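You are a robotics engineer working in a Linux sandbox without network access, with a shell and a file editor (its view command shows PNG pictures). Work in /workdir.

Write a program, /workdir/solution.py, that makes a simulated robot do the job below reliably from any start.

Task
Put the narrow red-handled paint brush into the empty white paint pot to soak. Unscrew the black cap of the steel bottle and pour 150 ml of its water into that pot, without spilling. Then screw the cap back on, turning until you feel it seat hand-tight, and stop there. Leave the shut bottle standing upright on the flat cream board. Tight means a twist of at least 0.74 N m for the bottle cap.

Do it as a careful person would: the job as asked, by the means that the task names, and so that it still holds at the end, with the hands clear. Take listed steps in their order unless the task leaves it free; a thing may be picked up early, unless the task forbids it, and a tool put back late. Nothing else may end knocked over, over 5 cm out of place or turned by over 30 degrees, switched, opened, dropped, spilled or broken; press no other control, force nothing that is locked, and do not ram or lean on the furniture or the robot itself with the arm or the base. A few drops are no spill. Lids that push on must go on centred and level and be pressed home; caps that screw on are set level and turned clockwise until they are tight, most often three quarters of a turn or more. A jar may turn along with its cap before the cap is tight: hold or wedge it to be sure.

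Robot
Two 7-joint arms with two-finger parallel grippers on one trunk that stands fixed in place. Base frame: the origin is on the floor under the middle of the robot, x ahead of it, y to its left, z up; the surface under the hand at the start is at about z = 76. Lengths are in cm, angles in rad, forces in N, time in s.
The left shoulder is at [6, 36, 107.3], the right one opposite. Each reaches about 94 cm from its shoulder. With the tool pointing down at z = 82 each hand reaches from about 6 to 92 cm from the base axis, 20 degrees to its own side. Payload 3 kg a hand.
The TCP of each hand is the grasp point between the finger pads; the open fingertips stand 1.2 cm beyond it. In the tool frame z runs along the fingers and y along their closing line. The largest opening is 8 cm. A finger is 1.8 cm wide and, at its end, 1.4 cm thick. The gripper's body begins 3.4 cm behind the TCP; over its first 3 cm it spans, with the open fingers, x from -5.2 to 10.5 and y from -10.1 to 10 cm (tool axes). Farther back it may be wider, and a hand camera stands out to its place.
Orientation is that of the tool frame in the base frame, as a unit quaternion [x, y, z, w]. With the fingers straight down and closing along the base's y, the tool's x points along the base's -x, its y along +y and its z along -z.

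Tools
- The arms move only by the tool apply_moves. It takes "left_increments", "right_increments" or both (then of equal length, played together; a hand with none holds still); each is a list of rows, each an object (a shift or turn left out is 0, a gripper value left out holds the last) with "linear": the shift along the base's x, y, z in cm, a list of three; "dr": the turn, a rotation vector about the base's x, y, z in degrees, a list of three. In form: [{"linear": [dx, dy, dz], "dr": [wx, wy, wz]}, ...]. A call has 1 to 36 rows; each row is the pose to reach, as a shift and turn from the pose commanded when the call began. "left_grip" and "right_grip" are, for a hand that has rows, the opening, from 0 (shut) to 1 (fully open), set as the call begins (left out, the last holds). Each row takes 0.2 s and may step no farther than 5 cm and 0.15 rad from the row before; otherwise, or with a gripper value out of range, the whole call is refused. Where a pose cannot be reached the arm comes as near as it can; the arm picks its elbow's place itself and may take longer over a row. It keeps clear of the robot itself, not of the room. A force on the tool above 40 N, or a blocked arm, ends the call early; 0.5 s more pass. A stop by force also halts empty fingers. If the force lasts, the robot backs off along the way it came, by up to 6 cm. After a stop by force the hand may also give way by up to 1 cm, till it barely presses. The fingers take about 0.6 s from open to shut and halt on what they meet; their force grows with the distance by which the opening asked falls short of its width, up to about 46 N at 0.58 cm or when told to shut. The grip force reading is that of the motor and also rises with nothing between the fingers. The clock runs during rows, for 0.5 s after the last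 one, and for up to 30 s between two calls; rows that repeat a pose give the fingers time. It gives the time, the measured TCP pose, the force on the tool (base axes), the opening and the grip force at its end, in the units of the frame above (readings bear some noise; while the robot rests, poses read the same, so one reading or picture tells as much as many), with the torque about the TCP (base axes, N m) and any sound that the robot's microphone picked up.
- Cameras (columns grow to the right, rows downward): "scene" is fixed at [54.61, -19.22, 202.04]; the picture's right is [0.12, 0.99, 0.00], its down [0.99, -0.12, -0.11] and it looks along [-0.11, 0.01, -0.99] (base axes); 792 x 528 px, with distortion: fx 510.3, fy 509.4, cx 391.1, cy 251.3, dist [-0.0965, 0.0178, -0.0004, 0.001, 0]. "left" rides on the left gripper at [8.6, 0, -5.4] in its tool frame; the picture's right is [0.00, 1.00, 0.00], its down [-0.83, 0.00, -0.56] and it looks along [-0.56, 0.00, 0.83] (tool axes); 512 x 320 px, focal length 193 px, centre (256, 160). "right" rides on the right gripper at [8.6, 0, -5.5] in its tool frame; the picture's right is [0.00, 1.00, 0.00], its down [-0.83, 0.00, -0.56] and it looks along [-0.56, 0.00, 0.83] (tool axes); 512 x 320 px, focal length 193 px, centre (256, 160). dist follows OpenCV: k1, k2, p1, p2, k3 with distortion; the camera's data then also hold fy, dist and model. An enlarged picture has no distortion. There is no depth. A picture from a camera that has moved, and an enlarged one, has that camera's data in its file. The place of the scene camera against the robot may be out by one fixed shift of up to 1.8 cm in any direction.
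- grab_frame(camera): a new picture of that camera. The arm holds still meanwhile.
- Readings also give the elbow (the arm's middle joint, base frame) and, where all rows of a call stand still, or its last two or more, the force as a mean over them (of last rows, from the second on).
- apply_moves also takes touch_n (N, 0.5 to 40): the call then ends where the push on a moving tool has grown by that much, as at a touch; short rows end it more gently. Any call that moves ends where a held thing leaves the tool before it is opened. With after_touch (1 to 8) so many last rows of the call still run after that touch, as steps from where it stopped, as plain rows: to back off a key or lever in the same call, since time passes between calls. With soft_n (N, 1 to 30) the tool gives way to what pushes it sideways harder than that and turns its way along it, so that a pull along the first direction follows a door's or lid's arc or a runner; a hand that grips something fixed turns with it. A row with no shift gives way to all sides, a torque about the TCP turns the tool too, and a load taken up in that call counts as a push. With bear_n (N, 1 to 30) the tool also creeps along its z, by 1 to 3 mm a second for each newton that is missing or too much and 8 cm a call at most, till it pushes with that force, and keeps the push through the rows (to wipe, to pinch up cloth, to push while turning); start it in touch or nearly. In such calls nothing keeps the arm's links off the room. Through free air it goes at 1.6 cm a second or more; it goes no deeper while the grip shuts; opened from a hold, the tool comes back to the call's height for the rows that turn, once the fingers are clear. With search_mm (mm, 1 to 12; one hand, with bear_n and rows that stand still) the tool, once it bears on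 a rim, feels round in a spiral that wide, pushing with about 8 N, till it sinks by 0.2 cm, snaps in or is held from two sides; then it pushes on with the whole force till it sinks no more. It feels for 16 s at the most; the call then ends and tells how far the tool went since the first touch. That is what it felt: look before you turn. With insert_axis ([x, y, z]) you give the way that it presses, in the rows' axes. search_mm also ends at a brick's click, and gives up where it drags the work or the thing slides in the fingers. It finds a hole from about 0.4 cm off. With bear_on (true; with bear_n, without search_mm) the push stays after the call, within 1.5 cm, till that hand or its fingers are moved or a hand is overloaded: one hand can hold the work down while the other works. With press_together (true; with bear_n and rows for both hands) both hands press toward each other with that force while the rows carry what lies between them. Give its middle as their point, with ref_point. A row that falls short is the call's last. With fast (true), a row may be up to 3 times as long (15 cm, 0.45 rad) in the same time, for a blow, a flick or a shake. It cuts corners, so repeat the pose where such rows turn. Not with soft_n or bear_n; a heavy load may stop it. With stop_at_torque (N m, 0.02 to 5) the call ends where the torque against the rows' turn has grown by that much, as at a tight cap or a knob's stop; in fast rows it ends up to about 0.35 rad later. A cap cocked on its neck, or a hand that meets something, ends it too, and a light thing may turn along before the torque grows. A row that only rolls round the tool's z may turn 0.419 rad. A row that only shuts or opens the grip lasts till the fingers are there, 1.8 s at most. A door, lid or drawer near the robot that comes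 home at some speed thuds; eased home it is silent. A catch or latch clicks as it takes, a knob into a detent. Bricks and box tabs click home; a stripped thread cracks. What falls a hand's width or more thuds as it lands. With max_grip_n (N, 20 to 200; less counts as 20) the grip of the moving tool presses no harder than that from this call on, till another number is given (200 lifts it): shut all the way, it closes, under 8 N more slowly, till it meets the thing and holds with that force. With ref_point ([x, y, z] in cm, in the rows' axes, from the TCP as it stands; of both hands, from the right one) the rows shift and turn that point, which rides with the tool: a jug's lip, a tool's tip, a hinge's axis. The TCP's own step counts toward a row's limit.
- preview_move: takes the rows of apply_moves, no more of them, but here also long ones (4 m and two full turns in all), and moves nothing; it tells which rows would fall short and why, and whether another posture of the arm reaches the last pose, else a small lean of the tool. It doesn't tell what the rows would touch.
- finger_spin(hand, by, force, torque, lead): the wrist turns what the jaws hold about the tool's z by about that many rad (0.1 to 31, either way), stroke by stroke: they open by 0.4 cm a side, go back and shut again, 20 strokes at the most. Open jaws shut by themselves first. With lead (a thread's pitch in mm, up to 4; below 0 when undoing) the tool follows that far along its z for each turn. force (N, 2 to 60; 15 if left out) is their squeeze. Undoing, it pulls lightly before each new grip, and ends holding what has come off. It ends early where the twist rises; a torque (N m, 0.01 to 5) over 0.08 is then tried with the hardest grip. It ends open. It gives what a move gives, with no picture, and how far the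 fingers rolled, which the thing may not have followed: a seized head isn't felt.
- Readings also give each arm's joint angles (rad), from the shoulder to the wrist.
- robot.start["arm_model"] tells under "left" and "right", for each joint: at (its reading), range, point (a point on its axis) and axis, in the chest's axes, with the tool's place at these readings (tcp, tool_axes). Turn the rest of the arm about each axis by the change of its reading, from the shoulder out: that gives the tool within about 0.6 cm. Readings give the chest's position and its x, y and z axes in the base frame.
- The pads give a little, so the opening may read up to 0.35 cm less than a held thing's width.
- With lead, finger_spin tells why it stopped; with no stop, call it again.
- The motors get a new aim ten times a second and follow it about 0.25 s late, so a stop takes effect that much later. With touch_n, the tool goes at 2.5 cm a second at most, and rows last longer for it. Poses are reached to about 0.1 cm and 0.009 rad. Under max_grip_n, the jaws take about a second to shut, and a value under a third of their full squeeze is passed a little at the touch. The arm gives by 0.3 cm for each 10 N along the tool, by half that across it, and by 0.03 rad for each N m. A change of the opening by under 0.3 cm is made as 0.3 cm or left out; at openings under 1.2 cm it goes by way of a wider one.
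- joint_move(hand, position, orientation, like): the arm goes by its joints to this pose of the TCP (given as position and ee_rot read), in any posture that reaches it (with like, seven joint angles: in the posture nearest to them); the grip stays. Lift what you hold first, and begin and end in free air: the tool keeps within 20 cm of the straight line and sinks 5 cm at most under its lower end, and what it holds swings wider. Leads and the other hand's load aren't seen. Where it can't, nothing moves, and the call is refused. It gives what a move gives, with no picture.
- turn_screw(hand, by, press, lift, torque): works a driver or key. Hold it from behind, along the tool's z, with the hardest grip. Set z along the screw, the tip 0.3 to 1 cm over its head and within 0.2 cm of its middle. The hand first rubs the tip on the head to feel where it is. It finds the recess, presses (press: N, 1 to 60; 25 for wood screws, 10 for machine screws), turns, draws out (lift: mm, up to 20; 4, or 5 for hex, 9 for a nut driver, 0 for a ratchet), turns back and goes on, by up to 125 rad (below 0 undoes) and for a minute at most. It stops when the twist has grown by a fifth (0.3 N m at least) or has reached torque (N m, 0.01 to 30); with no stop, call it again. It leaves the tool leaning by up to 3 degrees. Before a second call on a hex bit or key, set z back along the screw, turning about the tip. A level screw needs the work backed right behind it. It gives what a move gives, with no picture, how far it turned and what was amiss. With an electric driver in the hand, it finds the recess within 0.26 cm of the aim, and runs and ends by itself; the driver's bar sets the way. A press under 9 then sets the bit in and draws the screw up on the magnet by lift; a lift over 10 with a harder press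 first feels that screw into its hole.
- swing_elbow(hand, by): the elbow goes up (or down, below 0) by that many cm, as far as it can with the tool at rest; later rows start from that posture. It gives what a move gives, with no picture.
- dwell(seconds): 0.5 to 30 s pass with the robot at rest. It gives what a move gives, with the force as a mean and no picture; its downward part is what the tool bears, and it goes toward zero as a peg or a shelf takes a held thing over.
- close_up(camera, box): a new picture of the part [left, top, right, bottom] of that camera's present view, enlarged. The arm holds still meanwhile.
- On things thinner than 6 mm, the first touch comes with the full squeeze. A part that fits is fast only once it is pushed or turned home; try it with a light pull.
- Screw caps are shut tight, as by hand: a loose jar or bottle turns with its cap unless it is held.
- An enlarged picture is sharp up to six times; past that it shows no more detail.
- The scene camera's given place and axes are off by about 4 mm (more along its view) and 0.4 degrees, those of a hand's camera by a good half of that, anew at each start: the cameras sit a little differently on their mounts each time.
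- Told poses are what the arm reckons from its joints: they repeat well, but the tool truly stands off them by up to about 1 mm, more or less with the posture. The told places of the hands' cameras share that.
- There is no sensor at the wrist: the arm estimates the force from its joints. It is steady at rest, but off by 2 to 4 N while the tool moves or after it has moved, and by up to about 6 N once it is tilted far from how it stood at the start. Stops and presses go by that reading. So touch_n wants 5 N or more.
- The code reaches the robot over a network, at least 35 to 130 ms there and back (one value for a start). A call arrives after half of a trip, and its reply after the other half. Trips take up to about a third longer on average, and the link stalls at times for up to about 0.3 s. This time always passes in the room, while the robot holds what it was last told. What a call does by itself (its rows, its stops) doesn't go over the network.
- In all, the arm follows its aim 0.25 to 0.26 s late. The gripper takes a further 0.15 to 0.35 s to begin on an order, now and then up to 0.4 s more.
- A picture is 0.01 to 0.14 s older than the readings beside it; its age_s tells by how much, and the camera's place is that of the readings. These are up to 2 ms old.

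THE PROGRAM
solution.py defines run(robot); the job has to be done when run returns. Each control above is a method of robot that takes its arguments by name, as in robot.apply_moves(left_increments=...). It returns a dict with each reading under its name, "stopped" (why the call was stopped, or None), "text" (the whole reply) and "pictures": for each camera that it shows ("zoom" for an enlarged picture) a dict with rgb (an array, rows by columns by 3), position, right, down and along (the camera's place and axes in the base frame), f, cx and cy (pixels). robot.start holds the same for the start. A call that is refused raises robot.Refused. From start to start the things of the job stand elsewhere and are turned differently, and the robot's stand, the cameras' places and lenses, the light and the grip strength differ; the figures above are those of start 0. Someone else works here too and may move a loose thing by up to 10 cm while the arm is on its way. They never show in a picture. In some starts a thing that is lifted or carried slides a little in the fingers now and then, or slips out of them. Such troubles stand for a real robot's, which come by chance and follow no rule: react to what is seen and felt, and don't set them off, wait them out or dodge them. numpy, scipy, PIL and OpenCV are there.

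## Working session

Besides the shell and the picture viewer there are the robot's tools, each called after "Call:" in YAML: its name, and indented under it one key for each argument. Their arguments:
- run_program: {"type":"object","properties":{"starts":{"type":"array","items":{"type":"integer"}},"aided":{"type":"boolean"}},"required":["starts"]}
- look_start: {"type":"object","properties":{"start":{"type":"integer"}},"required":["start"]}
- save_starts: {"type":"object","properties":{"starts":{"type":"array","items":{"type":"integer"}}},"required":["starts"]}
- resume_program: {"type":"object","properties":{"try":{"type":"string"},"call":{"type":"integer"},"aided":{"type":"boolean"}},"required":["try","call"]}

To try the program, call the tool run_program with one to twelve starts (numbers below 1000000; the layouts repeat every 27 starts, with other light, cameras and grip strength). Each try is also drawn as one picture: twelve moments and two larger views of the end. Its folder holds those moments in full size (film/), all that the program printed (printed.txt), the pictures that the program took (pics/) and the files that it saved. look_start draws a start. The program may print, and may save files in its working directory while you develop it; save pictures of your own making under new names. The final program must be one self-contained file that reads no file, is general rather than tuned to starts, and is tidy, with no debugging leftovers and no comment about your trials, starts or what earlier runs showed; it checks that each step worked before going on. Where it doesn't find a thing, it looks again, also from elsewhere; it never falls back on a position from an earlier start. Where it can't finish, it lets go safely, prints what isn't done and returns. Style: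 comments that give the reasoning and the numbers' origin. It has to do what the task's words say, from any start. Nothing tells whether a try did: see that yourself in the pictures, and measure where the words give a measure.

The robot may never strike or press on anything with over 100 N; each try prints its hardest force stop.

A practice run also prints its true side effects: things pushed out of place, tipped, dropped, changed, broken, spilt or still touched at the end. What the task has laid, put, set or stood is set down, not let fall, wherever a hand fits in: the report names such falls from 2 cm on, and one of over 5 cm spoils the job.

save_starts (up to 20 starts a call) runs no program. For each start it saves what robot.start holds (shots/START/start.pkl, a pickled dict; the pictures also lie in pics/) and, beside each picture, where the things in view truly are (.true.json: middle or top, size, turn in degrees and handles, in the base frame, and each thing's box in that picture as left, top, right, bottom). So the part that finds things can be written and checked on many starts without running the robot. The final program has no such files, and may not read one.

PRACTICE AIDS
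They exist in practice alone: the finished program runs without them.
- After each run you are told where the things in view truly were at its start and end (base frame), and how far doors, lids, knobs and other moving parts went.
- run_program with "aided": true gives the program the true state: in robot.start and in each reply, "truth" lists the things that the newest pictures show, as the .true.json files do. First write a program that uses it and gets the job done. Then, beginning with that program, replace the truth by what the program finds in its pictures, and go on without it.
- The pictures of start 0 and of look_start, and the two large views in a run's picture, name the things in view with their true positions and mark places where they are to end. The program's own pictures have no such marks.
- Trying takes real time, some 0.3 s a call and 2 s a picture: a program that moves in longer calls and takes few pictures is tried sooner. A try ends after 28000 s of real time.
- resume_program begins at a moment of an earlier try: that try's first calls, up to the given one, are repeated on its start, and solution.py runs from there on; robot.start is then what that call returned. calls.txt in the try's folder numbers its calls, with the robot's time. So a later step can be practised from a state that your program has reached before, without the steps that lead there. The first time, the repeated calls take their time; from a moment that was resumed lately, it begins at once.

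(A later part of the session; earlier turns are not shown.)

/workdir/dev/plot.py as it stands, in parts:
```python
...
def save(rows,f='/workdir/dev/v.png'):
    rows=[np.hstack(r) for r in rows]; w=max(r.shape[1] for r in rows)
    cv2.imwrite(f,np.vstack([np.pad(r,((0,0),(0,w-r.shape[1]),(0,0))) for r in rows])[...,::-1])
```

Call:
run_program:
  starts: [154,155,156,157,158,159,160,161,162,163,164,165]

```text
start 154: the program ran to its end; ended at 311 s after 249 calls; force stops 0; side effects: none; picture: runs/046_start154/film.png
truly, at the start (base frame, cm): narrow paint brush middle [38.8, 11.4, 76.7], turned 164.0 degrees; paint pot middle [48.0, 35.7, 82.0], turned 73.0 degrees; steel bottle middle [65.5, 5.6, 87.9], turned -139.0 degrees; sample board middle [39.6, -8.0, 76.6], turned -105.0 degrees; bottle cap middle [65.0, 5.2, 100.5], turned -139.0 degrees; tin lid middle [59.0, 58.0, 88.8], turned -75.0 degrees; navy paint tin middle [59.0, 58.0, 82.2], turned -75.0 degrees; lid middle [76.0, 59.0, 84.8], turned -80.0 degrees
truly, at the end (base frame, cm): narrow paint brush middle [49.3, 37.5, 84.6], turned -122.0 degrees; paint pot middle [48.0, 35.7, 82.0], turned 73.0 degrees; steel bottle middle [39.9, -7.9, 89.1], turned -139.0 degrees; sample board middle [39.6, -8.0, 76.6], turned -105.0 degrees; bottle cap middle [40.3, -7.4, 101.8], turned 49.0 degrees
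truly, parts that move: pole grip slides from 0 (shut) to 360 (open) mm: -0 at the start, -0 to -0 on the way, -0 at the end
Done, with 150 ml in the pot.

start 155: the program ran to its end; ended at 282 s after 231 calls; force stops 0; side effects: none; picture: runs/046_start155/film.png
truly, at the start (base frame, cm): narrow paint brush middle [38.7, 17.5, 76.7], turned -135.0 degrees; paint pot middle [63.3, 9.4, 82.0], turned -80.0 degrees; steel bottle middle [35.8, 0.8, 87.9], turned -121.0 degrees; sample board middle [43.1, -39.9, 76.6], turned -178.0 degrees; bottle cap middle [35.5, 0.2, 100.5], turned -121.0 degrees; tin lid middle [59.0, 48.0, 88.8], turned -75.0 degrees; navy paint tin middle [59.0, 48.0, 82.2], turned -75.0 degrees
truly, at the end (base frame, cm): narrow paint brush middle [65.1, 10.6, 84.6], turned -146.0 degrees; paint pot middle [63.3, 9.4, 82.0], turned -80.0 degrees; steel bottle middle [42.8, -40.5, 89.1], turned -114.0 degrees; sample board middle [43.1, -39.9, 76.6], turned -178.0 degrees; bottle cap middle [43.1, -39.9, 101.8], turned 61.0 degrees
truly, parts that move: pole grip slides from 0 (shut) to 360 (open) mm: -0 at the start, -0 to -0 on the way, -0 at the end
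Done, with 148 ml in the pot.

start 156: the program ran to its end; ended at 303 s after 241 calls; force stops 0; side effects: none; picture: runs/046_start156/film.png
truly, at the start (base frame, cm): narrow paint brush middle [37.5, 35.5, 76.7], turned -178.0 degrees; paint pot middle [63.8, 28.6, 82.0], turned -32.0 degrees; steel bottle middle [37.2, 16.1, 87.9], turned 169.0 degrees; sample board middle [47.3, -19.8, 76.6], turned 105.0 degrees; tin lid middle [54.0, 53.0, 88.8], turned -75.0 degrees; bottle cap middle [36.6, 16.2, 100.5], turned 169.0 degrees; navy paint tin middle [54.0, 53.0, 82.2], turned -75.0 degrees; lid middle [71.0, 54.0, 84.8], turned -80.0 degrees; wall filler tub middle [71.0, 54.0, 80.5], turned -80.0 degrees
truly, at the end (base frame, cm): narrow paint brush middle [64.8, 30.5, 84.6], turned -119.0 degrees; paint pot middle [63.8, 28.6, 82.0], turned -32.0 degrees; steel bottle middle [47.1, -19.9, 89.1], turned 170.0 degrees; sample board middle [47.3, -19.8, 76.6], turned 105.0 degrees; bottle cap middle [47.7, -19.9, 101.8], turned -6.0 degrees
truly, parts that move: pole grip slides from 0 (shut) to 360 (open) mm: -0 at the start, -0 to -0 on the way, -0 at the end; pole locking collar turns from 0 (shut) to 90 (open) degrees: 0 at the start, 0 to 0 on the way, 0 at the end
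Done, with 153 ml in the pot.

start 157: the program ran to its end; ended at 348 s after 262 calls; force stops 0; side effects: none; picture: runs/046_start157/film.png
truly, at the start (base frame, cm): narrow paint brush middle [32.7, -9.2, 76.7], turned 85.0 degrees; paint pot middle [67.1, -10.4, 82.0], turned 21.0 degrees; steel bottle middle [43.0, 10.2, 87.9], turned -53.0 degrees; sample board middle [42.6, -43.3, 76.6], turned 108.0 degrees; bottle cap middle [43.4, 9.7, 100.5], turned -53.0 degrees
truly, at the end (base frame, cm): narrow paint brush middle [69.1, -9.4, 84.6], turned -148.0 degrees; paint pot middle [67.1, -10.4, 82.0], turned 21.0 degrees; steel bottle middle [42.8, -42.8, 89.1], turned -134.0 degrees; sample board middle [42.6, -43.3, 76.6], turned 108.0 degrees; bottle cap middle [43.2, -42.3, 101.8], turned 50.0 degrees
Done, with 152 ml in the pot.

start 158: the program ran to its end; ended at 329 s after 268 calls; force stops 0; side effects: none; picture: runs/046_start158/film.png
truly, at the start (base frame, cm): narrow paint brush middle [51.1, 28.6, 76.7], turned -142.0 degrees; paint pot middle [36.8, 9.7, 82.0], turned 11.0 degrees; steel bottle middle [59.9, -5.9, 87.9], turned 20.0 degrees; sample board middle [36.6, -19.3, 76.6], turned 160.0 degrees; bottle cap middle [60.5, -5.7, 100.5], turned 20.0 degrees; tin lid middle [59.0, 48.0, 88.8], turned -75.0 degrees; navy paint tin middle [59.0, 48.0, 82.2], turned -75.0 degrees
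truly, at the end (base frame, cm): narrow paint brush middle [38.3, 11.5, 84.7], turned -120.0 degrees; paint pot middle [36.8, 9.7, 82.0], turned 11.0 degrees; steel bottle middle [36.5, -19.3, 89.1], turned 67.0 degrees; sample board middle [36.6, -19.3, 76.6], turned 160.0 degrees; bottle cap middle [36.2, -19.9, 101.8], turned -121.0 degrees
truly, parts that move: pole grip slides from 0 (shut) to 360 (open) mm: -0 at the start, -0 to -0 on the way, -0 at the end; pole locking collar turns from 0 (shut) to 90 (open) degrees: 0 at the start, 0 to 0 on the way, 0 at the end
Done, with 147 ml in the pot.

start 159: the program ran to its end; ended at 395 s after 282 calls; force stops 0; side effects: none; picture: runs/046_start159/film.png
truly, at the start (base frame, cm): narrow paint brush middle [30.9, 30.2, 76.7], turned 137.0 degrees; paint pot middle [58.8, 38.5, 82.0], turned -47.0 degrees; steel bottle middle [28.2, 9.8, 87.9], turned 77.0 degrees; sample board middle [52.0, -27.1, 76.6], turned -51.0 degrees; bottle cap middle [28.3, 10.4, 100.5], turned 77.0 degrees; tin lid middle [59.0, 58.0, 88.8], turned -75.0 degrees; navy paint tin middle [59.0, 58.0, 82.2], turned -75.0 degrees
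truly, at the end (base frame, cm): narrow paint brush middle [59.9, 40.4, 84.6], turned -119.0 degrees; paint pot middle [58.8, 38.5, 82.0], turned -48.0 degrees; steel bottle middle [51.6, -26.2, 89.1], turned 36.0 degrees; sample board middle [52.0, -27.1, 76.6], turned -51.0 degrees; bottle cap middle [51.2, -26.7, 101.8], turned -132.0 degrees
truly, parts that move: pole grip slides from 0 (shut) to 360 (open) mm: -0 at the start, -0 to -0 on the way, -0 at the end; pole locking collar turns from 0 (shut) to 90 (open) degrees: 0 at the start, 0 to 0 on the way, 0 at the end
Done, with 154 ml in the pot.

start 160: the program ran to its end; ended at 386 s after 277 calls; force stops 0; side effects: none; picture: runs/046_start160/film.png
truly, at the start (base frame, cm): narrow paint brush middle [36.7, 27.1, 76.7], turned -109.0 degrees; paint pot middle [55.0, 22.1, 82.0], turned 176.0 degrees; steel bottle middle [64.8, -8.8, 87.9], turned -154.0 degrees; sample board middle [40.6, -19.2, 76.6], turned 37.0 degrees; bottle cap middle [64.2, -9.1, 100.5], turned -154.0 degrees; tin lid middle [54.0, 53.0, 88.8], turned -75.0 degrees
truly, at the end (base frame, cm): narrow paint brush middle [56.9, 23.2, 84.6], turned -146.0 degrees; paint pot middle [55.0, 22.1, 82.0], turned 176.0 degrees; steel bottle middle [40.5, -19.2, 89.1], turned -133.0 degrees; sample board middle [40.6, -19.2, 76.6], turned 37.0 degrees; bottle cap middle [40.9, -18.7, 101.8], turned 51.0 degrees
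truly, parts that move: pole grip slides from 0 (shut) to 360 (open) mm: -0 at the start, -0 to -0 on the way, -0 at the end; pole locking collar turns from 0 (shut) to 90 (open) degrees: 0 at the start, 0 to 0 on the way, 0 at the end
Done, with 156 ml in the pot.

start 161: the program ran to its end; ended at 351 s after 271 calls; force stops 0; side effects: none; picture: runs/046_start161/film.png
truly, at the start (base frame, cm): narrow paint brush middle [24.9, 23.6, 76.7], turned -91.0 degrees; paint pot middle [42.5, 28.6, 82.0], turned 126.0 degrees; steel bottle middle [51.1, -8.6, 87.9], turned -88.0 degrees; sample board middle [34.1, -40.3, 76.6], turned 87.0 degrees; bottle cap middle [51.1, -9.2, 100.5], turned -88.0 degrees; tin lid middle [54.0, 53.0, 88.8], turned -75.0 degrees
truly, at the end (base frame, cm): narrow paint brush middle [42.7, 30.8, 84.6], turned -93.0 degrees; paint pot middle [42.5, 28.6, 82.0], turned 126.0 degrees; steel bottle middle [34.3, -39.7, 89.1], turned -36.0 degrees; sample board middle [34.1, -40.3, 76.6], turned 87.0 degrees; bottle cap middle [33.8, -39.3, 101.8], turned 136.0 degrees
truly, parts that move: pole grip slides from 0 (shut) to 360 (open) mm: -0 at the start, -0 to -0 on the way, -0 at the end; pole locking collar turns from 0 (shut) to 90 (open) degrees: 0 at the start, 0 to 0 on the way, 0 at the end
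Done, with 150 ml in the pot.

start 162: the program ran to its end; ended at 327 s after 260 calls; force stops 0; side effects: none; picture: runs/046_start162/film.png
truly, at the start (base frame, cm): narrow paint brush middle [29.3, 7.4, 76.7], turned 105.0 degrees; paint pot middle [54.7, 7.4, 82.0], turned 52.0 degrees; steel bottle middle [31.7, -15.2, 87.9], turned 153.0 degrees; sample board middle [69.8, -47.2, 76.6], turned 106.0 degrees; bottle cap middle [31.1, -14.9, 100.5], turned 153.0 degrees; wide paint brush middle [85.9, 25.2, 76.7], turned -86.0 degrees
truly, at the end (base frame, cm): narrow paint brush middle [56.7, 8.5, 84.6], turned -150.0 degrees; paint pot middle [54.7, 7.4, 82.0], turned 52.0 degrees; steel bottle middle [69.5, -47.4, 89.1], turned 87.0 degrees; sample board middle [69.8, -47.2, 76.6], turned 106.0 degrees; bottle cap middle [69.6, -48.0, 101.8], turned -83.0 degrees
truly, parts that move: pole grip slides from 0 (shut) to 360 (open) mm: -0 at the start, -0 to -0 on the way, -0 at the end; caulking gun trigger turns from 0 (shut) to 24 (open) degrees: -0 at the start, -0 to -0 on the way, -0 at the end; rod release plate turns from 0 (shut) to 7 (open) degrees: -0 at the start, -0 to -0 on the way, -0 at the end; plunger rod slides from 0 (shut) to 180 (open) mm: 0 at the start, 0 to 0 on the way, 0 at the end
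Done, with 149 ml in the pot.

start 163: the program ran to its end; ended at 318 s after 247 calls; force stops 1, the hardest at 40 N; side effects: none; picture: runs/046_start163/film.png
truly, at the start (base frame, cm): narrow paint brush middle [28.0, 25.1, 76.7], turned -109.0 degrees; paint pot middle [65.8, 27.5, 82.0], turned 106.0 degrees; steel bottle middle [40.2, -16.6, 87.9], turned -128.0 degrees; sample board middle [61.0, -38.5, 76.6], turned 16.0 degrees; bottle cap middle [39.8, -17.1, 100.5], turned -128.0 degrees; tin lid middle [59.0, 53.0, 88.8], turned -75.0 degrees; navy paint tin middle [59.0, 53.0, 82.2], turned -75.0 degrees; lid middle [76.0, 54.0, 84.8], turned -80.0 degrees
truly, at the end (base frame, cm): narrow paint brush middle [67.6, 26.3, 84.6], turned 145.0 degrees; paint pot middle [65.8, 27.5, 82.0], turned 106.0 degrees; steel bottle middle [61.9, -38.6, 89.1], turned -134.0 degrees; sample board middle [61.0, -38.5, 76.6], turned 16.0 degrees; bottle cap middle [62.2, -38.0, 101.8], turned 61.0 degrees
truly, parts that move: pole grip slides from 0 (shut) to 360 (open) mm: -0 at the start, -0 to -0 on the way, -0 at the end; pole locking collar turns from 0 (shut) to 90 (open) degrees: 0 at the start, 0 to 0 on the way, 0 at the end; caulking gun trigger turns from 0 (shut) to 24 (open) degrees: -0 at the start, -0 to -0 on the way, -0 at the end
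Done, with 146 ml in the pot.

start 164: the program ran to its end; ended at 349 s after 258 calls; force stops 0; side effects: none; picture: runs/046_start164/film.png
truly, at the start (base frame, cm): narrow paint brush middle [46.7, 30.7, 76.7], turned -146.0 degrees; paint pot middle [47.4, 7.8, 82.0], turned 4.0 degrees; steel bottle middle [25.3, -7.7, 87.9], turned 32.0 degrees; sample board middle [50.0, -30.4, 76.6], turned 110.0 degrees; bottle cap middle [25.8, -7.4, 100.5], turned 32.0 degrees; tin lid middle [54.0, 48.0, 88.8], turned -75.0 degrees
truly, at the end (base frame, cm): narrow paint brush middle [48.5, 9.8, 84.6], turned -117.0 degrees; paint pot middle [47.4, 7.8, 82.0], turned 4.0 degrees; steel bottle middle [50.5, -30.3, 89.1], turned 40.0 degrees; sample board middle [50.0, -30.4, 76.6], turned 110.0 degrees; bottle cap middle [50.0, -30.7, 101.8], turned -137.0 degrees
truly, parts that move: pole grip slides from 0 (shut) to 360 (open) mm: -0 at the start, -0 to -0 on the way, -0 at the end; pole locking collar turns from 0 (shut) to 90 (open) degrees: 0 at the start, 0 to 0 on the way, 0 at the end
Done, with 146 ml in the pot.

start 165: the program ran to its end; ended at 299 s after 243 calls; force stops 0; side effects: none; picture: runs/046_start165/film.png
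truly, at the start (base frame, cm): narrow paint brush middle [34.6, 36.4, 76.7], turned -7.0 degrees; paint pot middle [54.4, 12.6, 82.0], turned -113.0 degrees; steel bottle middle [35.3, -13.9, 87.9], turned 32.0 degrees; sample board middle [32.4, -34.1, 76.6], turned -69.0 degrees; bottle cap middle [35.8, -13.6, 100.5], turned 32.0 degrees; tin lid middle [54.0, 53.0, 88.8], turned -75.0 degrees; lid middle [71.0, 54.0, 84.8], turned -80.0 degrees; wide paint brush middle [77.9, 29.6, 76.7], turned -86.0 degrees; navy paint tin middle [54.0, 53.0, 82.2], turned -75.0 degrees
truly, at the end (base frame, cm): narrow paint brush middle [56.2, 13.8, 84.6], turned -151.0 degrees; paint pot middle [54.4, 12.6, 82.0], turned -114.0 degrees; steel bottle middle [32.6, -34.9, 89.1], turned 41.0 degrees; sample board middle [32.4, -34.1, 76.6], turned -69.0 degrees; bottle cap middle [32.1, -35.4, 101.8], turned -133.0 degrees
truly, parts that move: pole grip slides from 0 (shut) to 360 (open) mm: -0 at the start, -0 to -0 on the way, -0 at the end
Done, with 148 ml in the pot.
```

```bash
cd /workdir; cp solution.py dev/solution_046.py; python3 - <<'E'
from PIL import Image, ImageDraw
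import glob
ims=[]
for d in sorted(glob.glob('runs/046_*')):
    im=Image.open(d+'/film.png').convert('RGB')
    c=im.crop((0,600,640,1000)).resize((520,325))
    ImageDraw.Draw(c).text((5,5),d[-8:],fill=(255,255,0))
    ims.append(c)
S=Image.new('RGB',(520*3,325*4))
for i,c in enumerate(ims): S.paste(c,((i%3)*520,(i//3)*325))
S.save('dev/v.png')
E
grep -v -E " s (apply_moves|close_up|grab_frame|joint_move|dwell)$" runs/046_start163/calls.txt | head; cmp solution.py runs/046_start163/solution.py && echo same; for r in 040_start102 040_start104; do grep -n -B2 -A3 -E "40 N|above 40|limit" runs/$r/log.txt | cut -c1-420 | head -8; done
```

```text
same
292-#203 apply t232.7 R1192 l [37.28, 15.93, 101.41] F [0.8, -0.8, 0.3] M [0.02, 0.05, 0.1] w 4.95 q [-0.28, -0.69, 0.84, 2.67, 0.58, 1.05, -0.06] {'touch_n': 6.0} !! stopped in row 3 (left hand): the force on the tool changed by as much as was asked; the commanded pose now lies on the row's line, as far along as the tool got
293-cap seat [ 0.08 -0.01  1.24]
294:#204 apply t238.4 R1215 l [37.01, 15.88, 100.32] F [0.6, 2.5, -3.3] M [-0.11, -0.2, 0.15] w 4.95 q [-0.28, -0.67, 0.86, 2.69, 0.58, 1.02, -0.06] {'bear_n': 6.0, 'search_mm': 5.0} !! the left tool went since the first touch: [-0.27, -0.02, -1.1] stopped in row 3 (right hand): the force on the tool passed its limit at 40 N (the readings are from after the stop); the commanded pose is now the measured one
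295-cap search [-0.19 -0.06  0.15]
296-#205 apply t240.4 R1222 l [37.01, 15.88, 100.29] F [-0.2, 0.2, 1.5] M [-0.05, -0.1, 0.12] w 7.04 q [-0.28, -0.67, 0.86, 2.69, 0.58, 1.02, -0.06] {'left_grip': 0.875}
297-#206 apply t241.2 R1224 l [37.23, 15.93, 100.33] F [-0.3, -0.7, 1.4] M [-0.01, -0.09, 0.14] w 7.04 q [-0.28, -0.66, 0.85, 2.69, 0.58, 1.02, -0.06] 
278-slide [0.03 0.   0.02] [ 0.   -0.18  0.  ]
279-#193 apply t217.3 R1115 l [59.85, -5.33, 102.3] F [1.5, -0.7, -1.0] M [0.01, 0.07, -0.07] w 4.94 q [0.9, 0.46, -0.29, 1.58, 0.14, 1.12, 0.92] 
280:#194 apply t220.7 R1128 l [59.87, -5.34, 100.22] F [3.2, 0.2, -5.9] M [-0.22, 0.21, -0.14] w 4.94 q [0.89, 0.48, -0.28, 1.61, 0.14, 1.08, 0.92] {'touch_n': 6.0} !! stopped in row 15 (right hand): the force on the tool passed its limit at 40 N (the readings are from after the stop); the commanded pose is now the measured one
281-#195 apply t221.9 R1132 l [59.88, -5.36, 100.2] F [2.2, 0.1, 0.3] M [-0.17, 0.29, 0.05] w 4.94 q [0.89, 0.48, -0.28, 1.6, 0.15, 1.08, 0.91] {'touch_n': 6.0}
282-cap seat [-0.03 -0.05 -0.07]
283-#196 apply t228.9 R1160 l [59.91, -5.35, 100.02] F [0.4, -0.1, 2.9] M [-0.01, 0.31, 0.11] w 4.94 q [0.46, 0.47, 0.23, 1.61, -0.12, 1.08, -2.06] {'bear_n': 5.0, 'stop_at_torque': 0.55}
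```

View /workdir/dev/v.png

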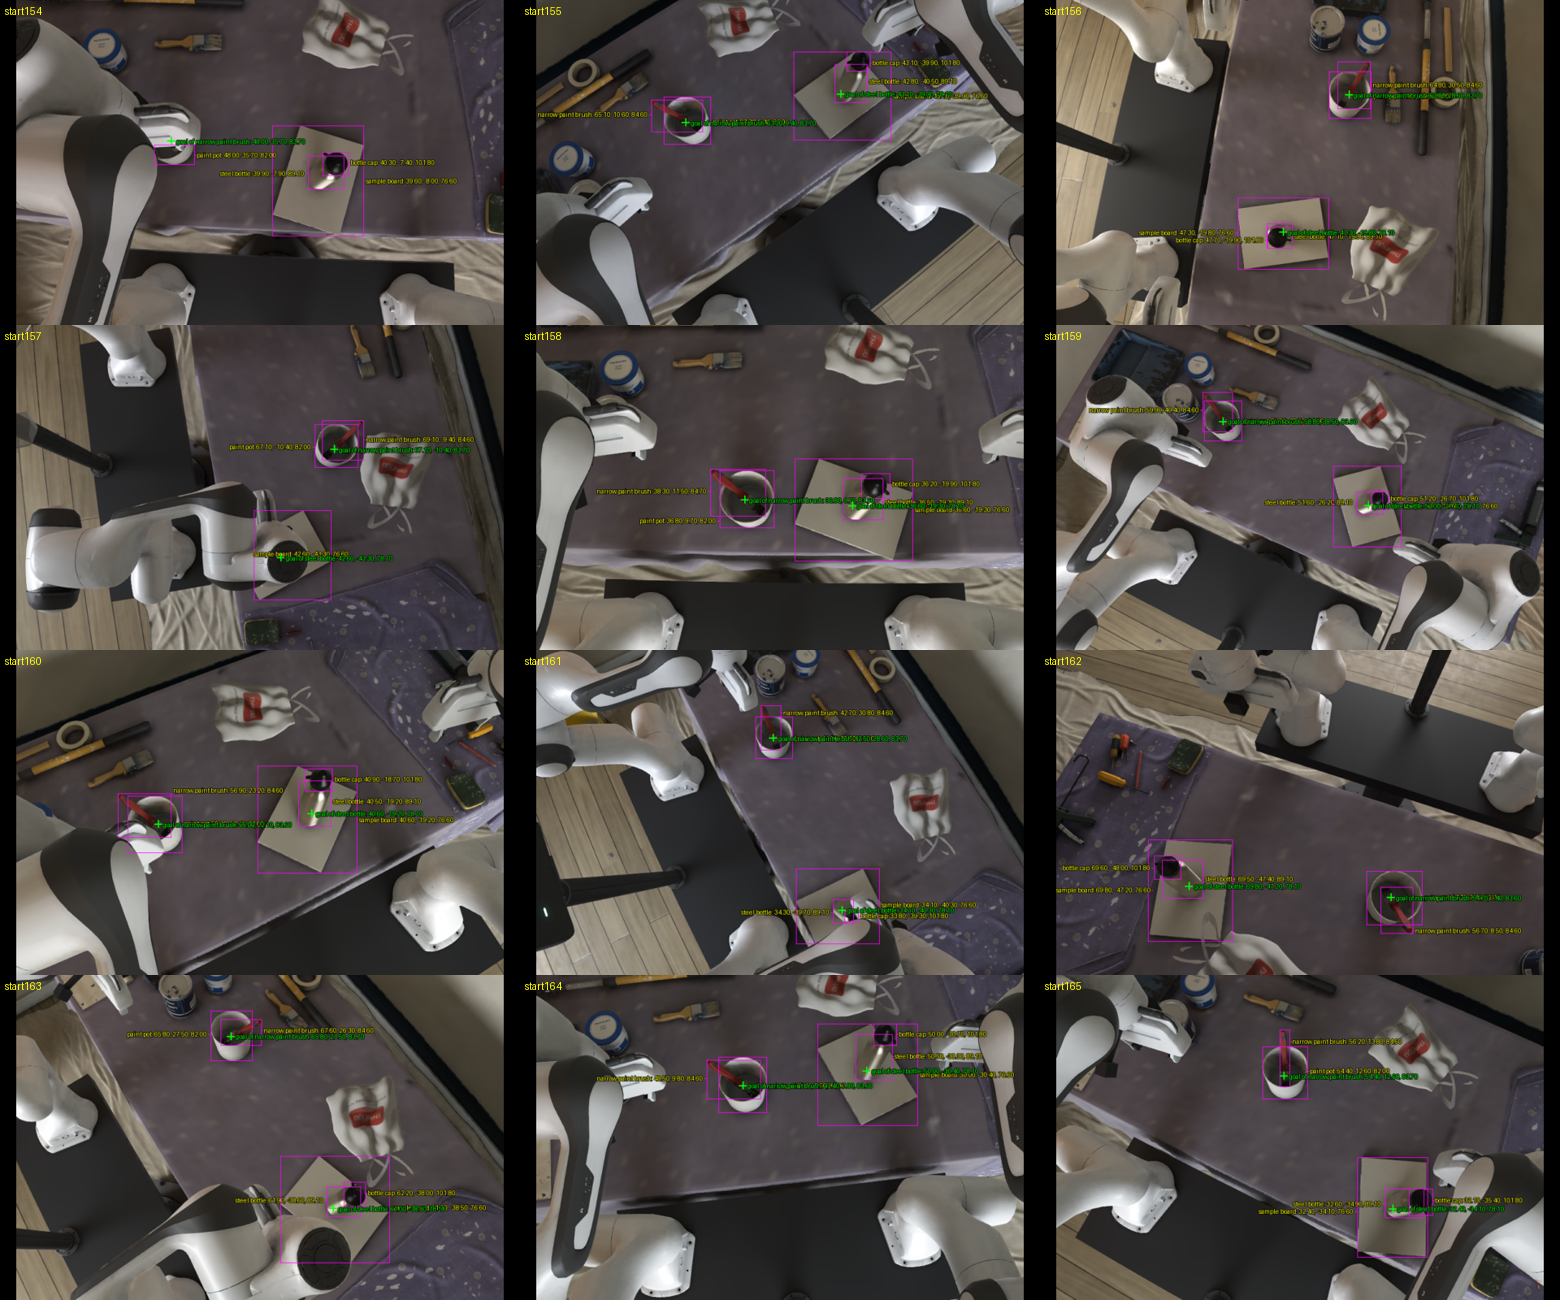

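View /workdir/runs/046_start163/film.png

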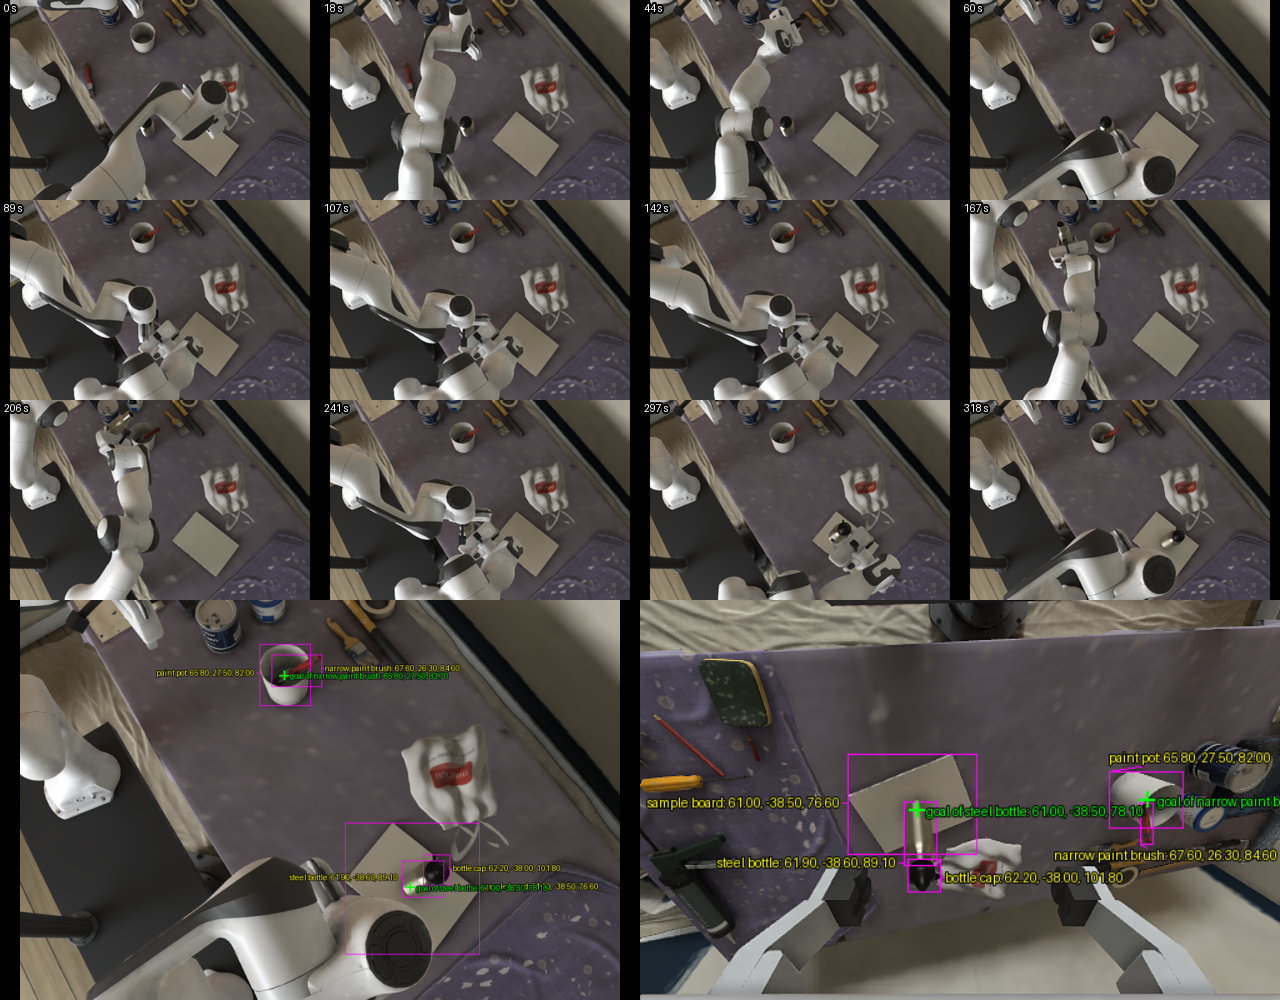

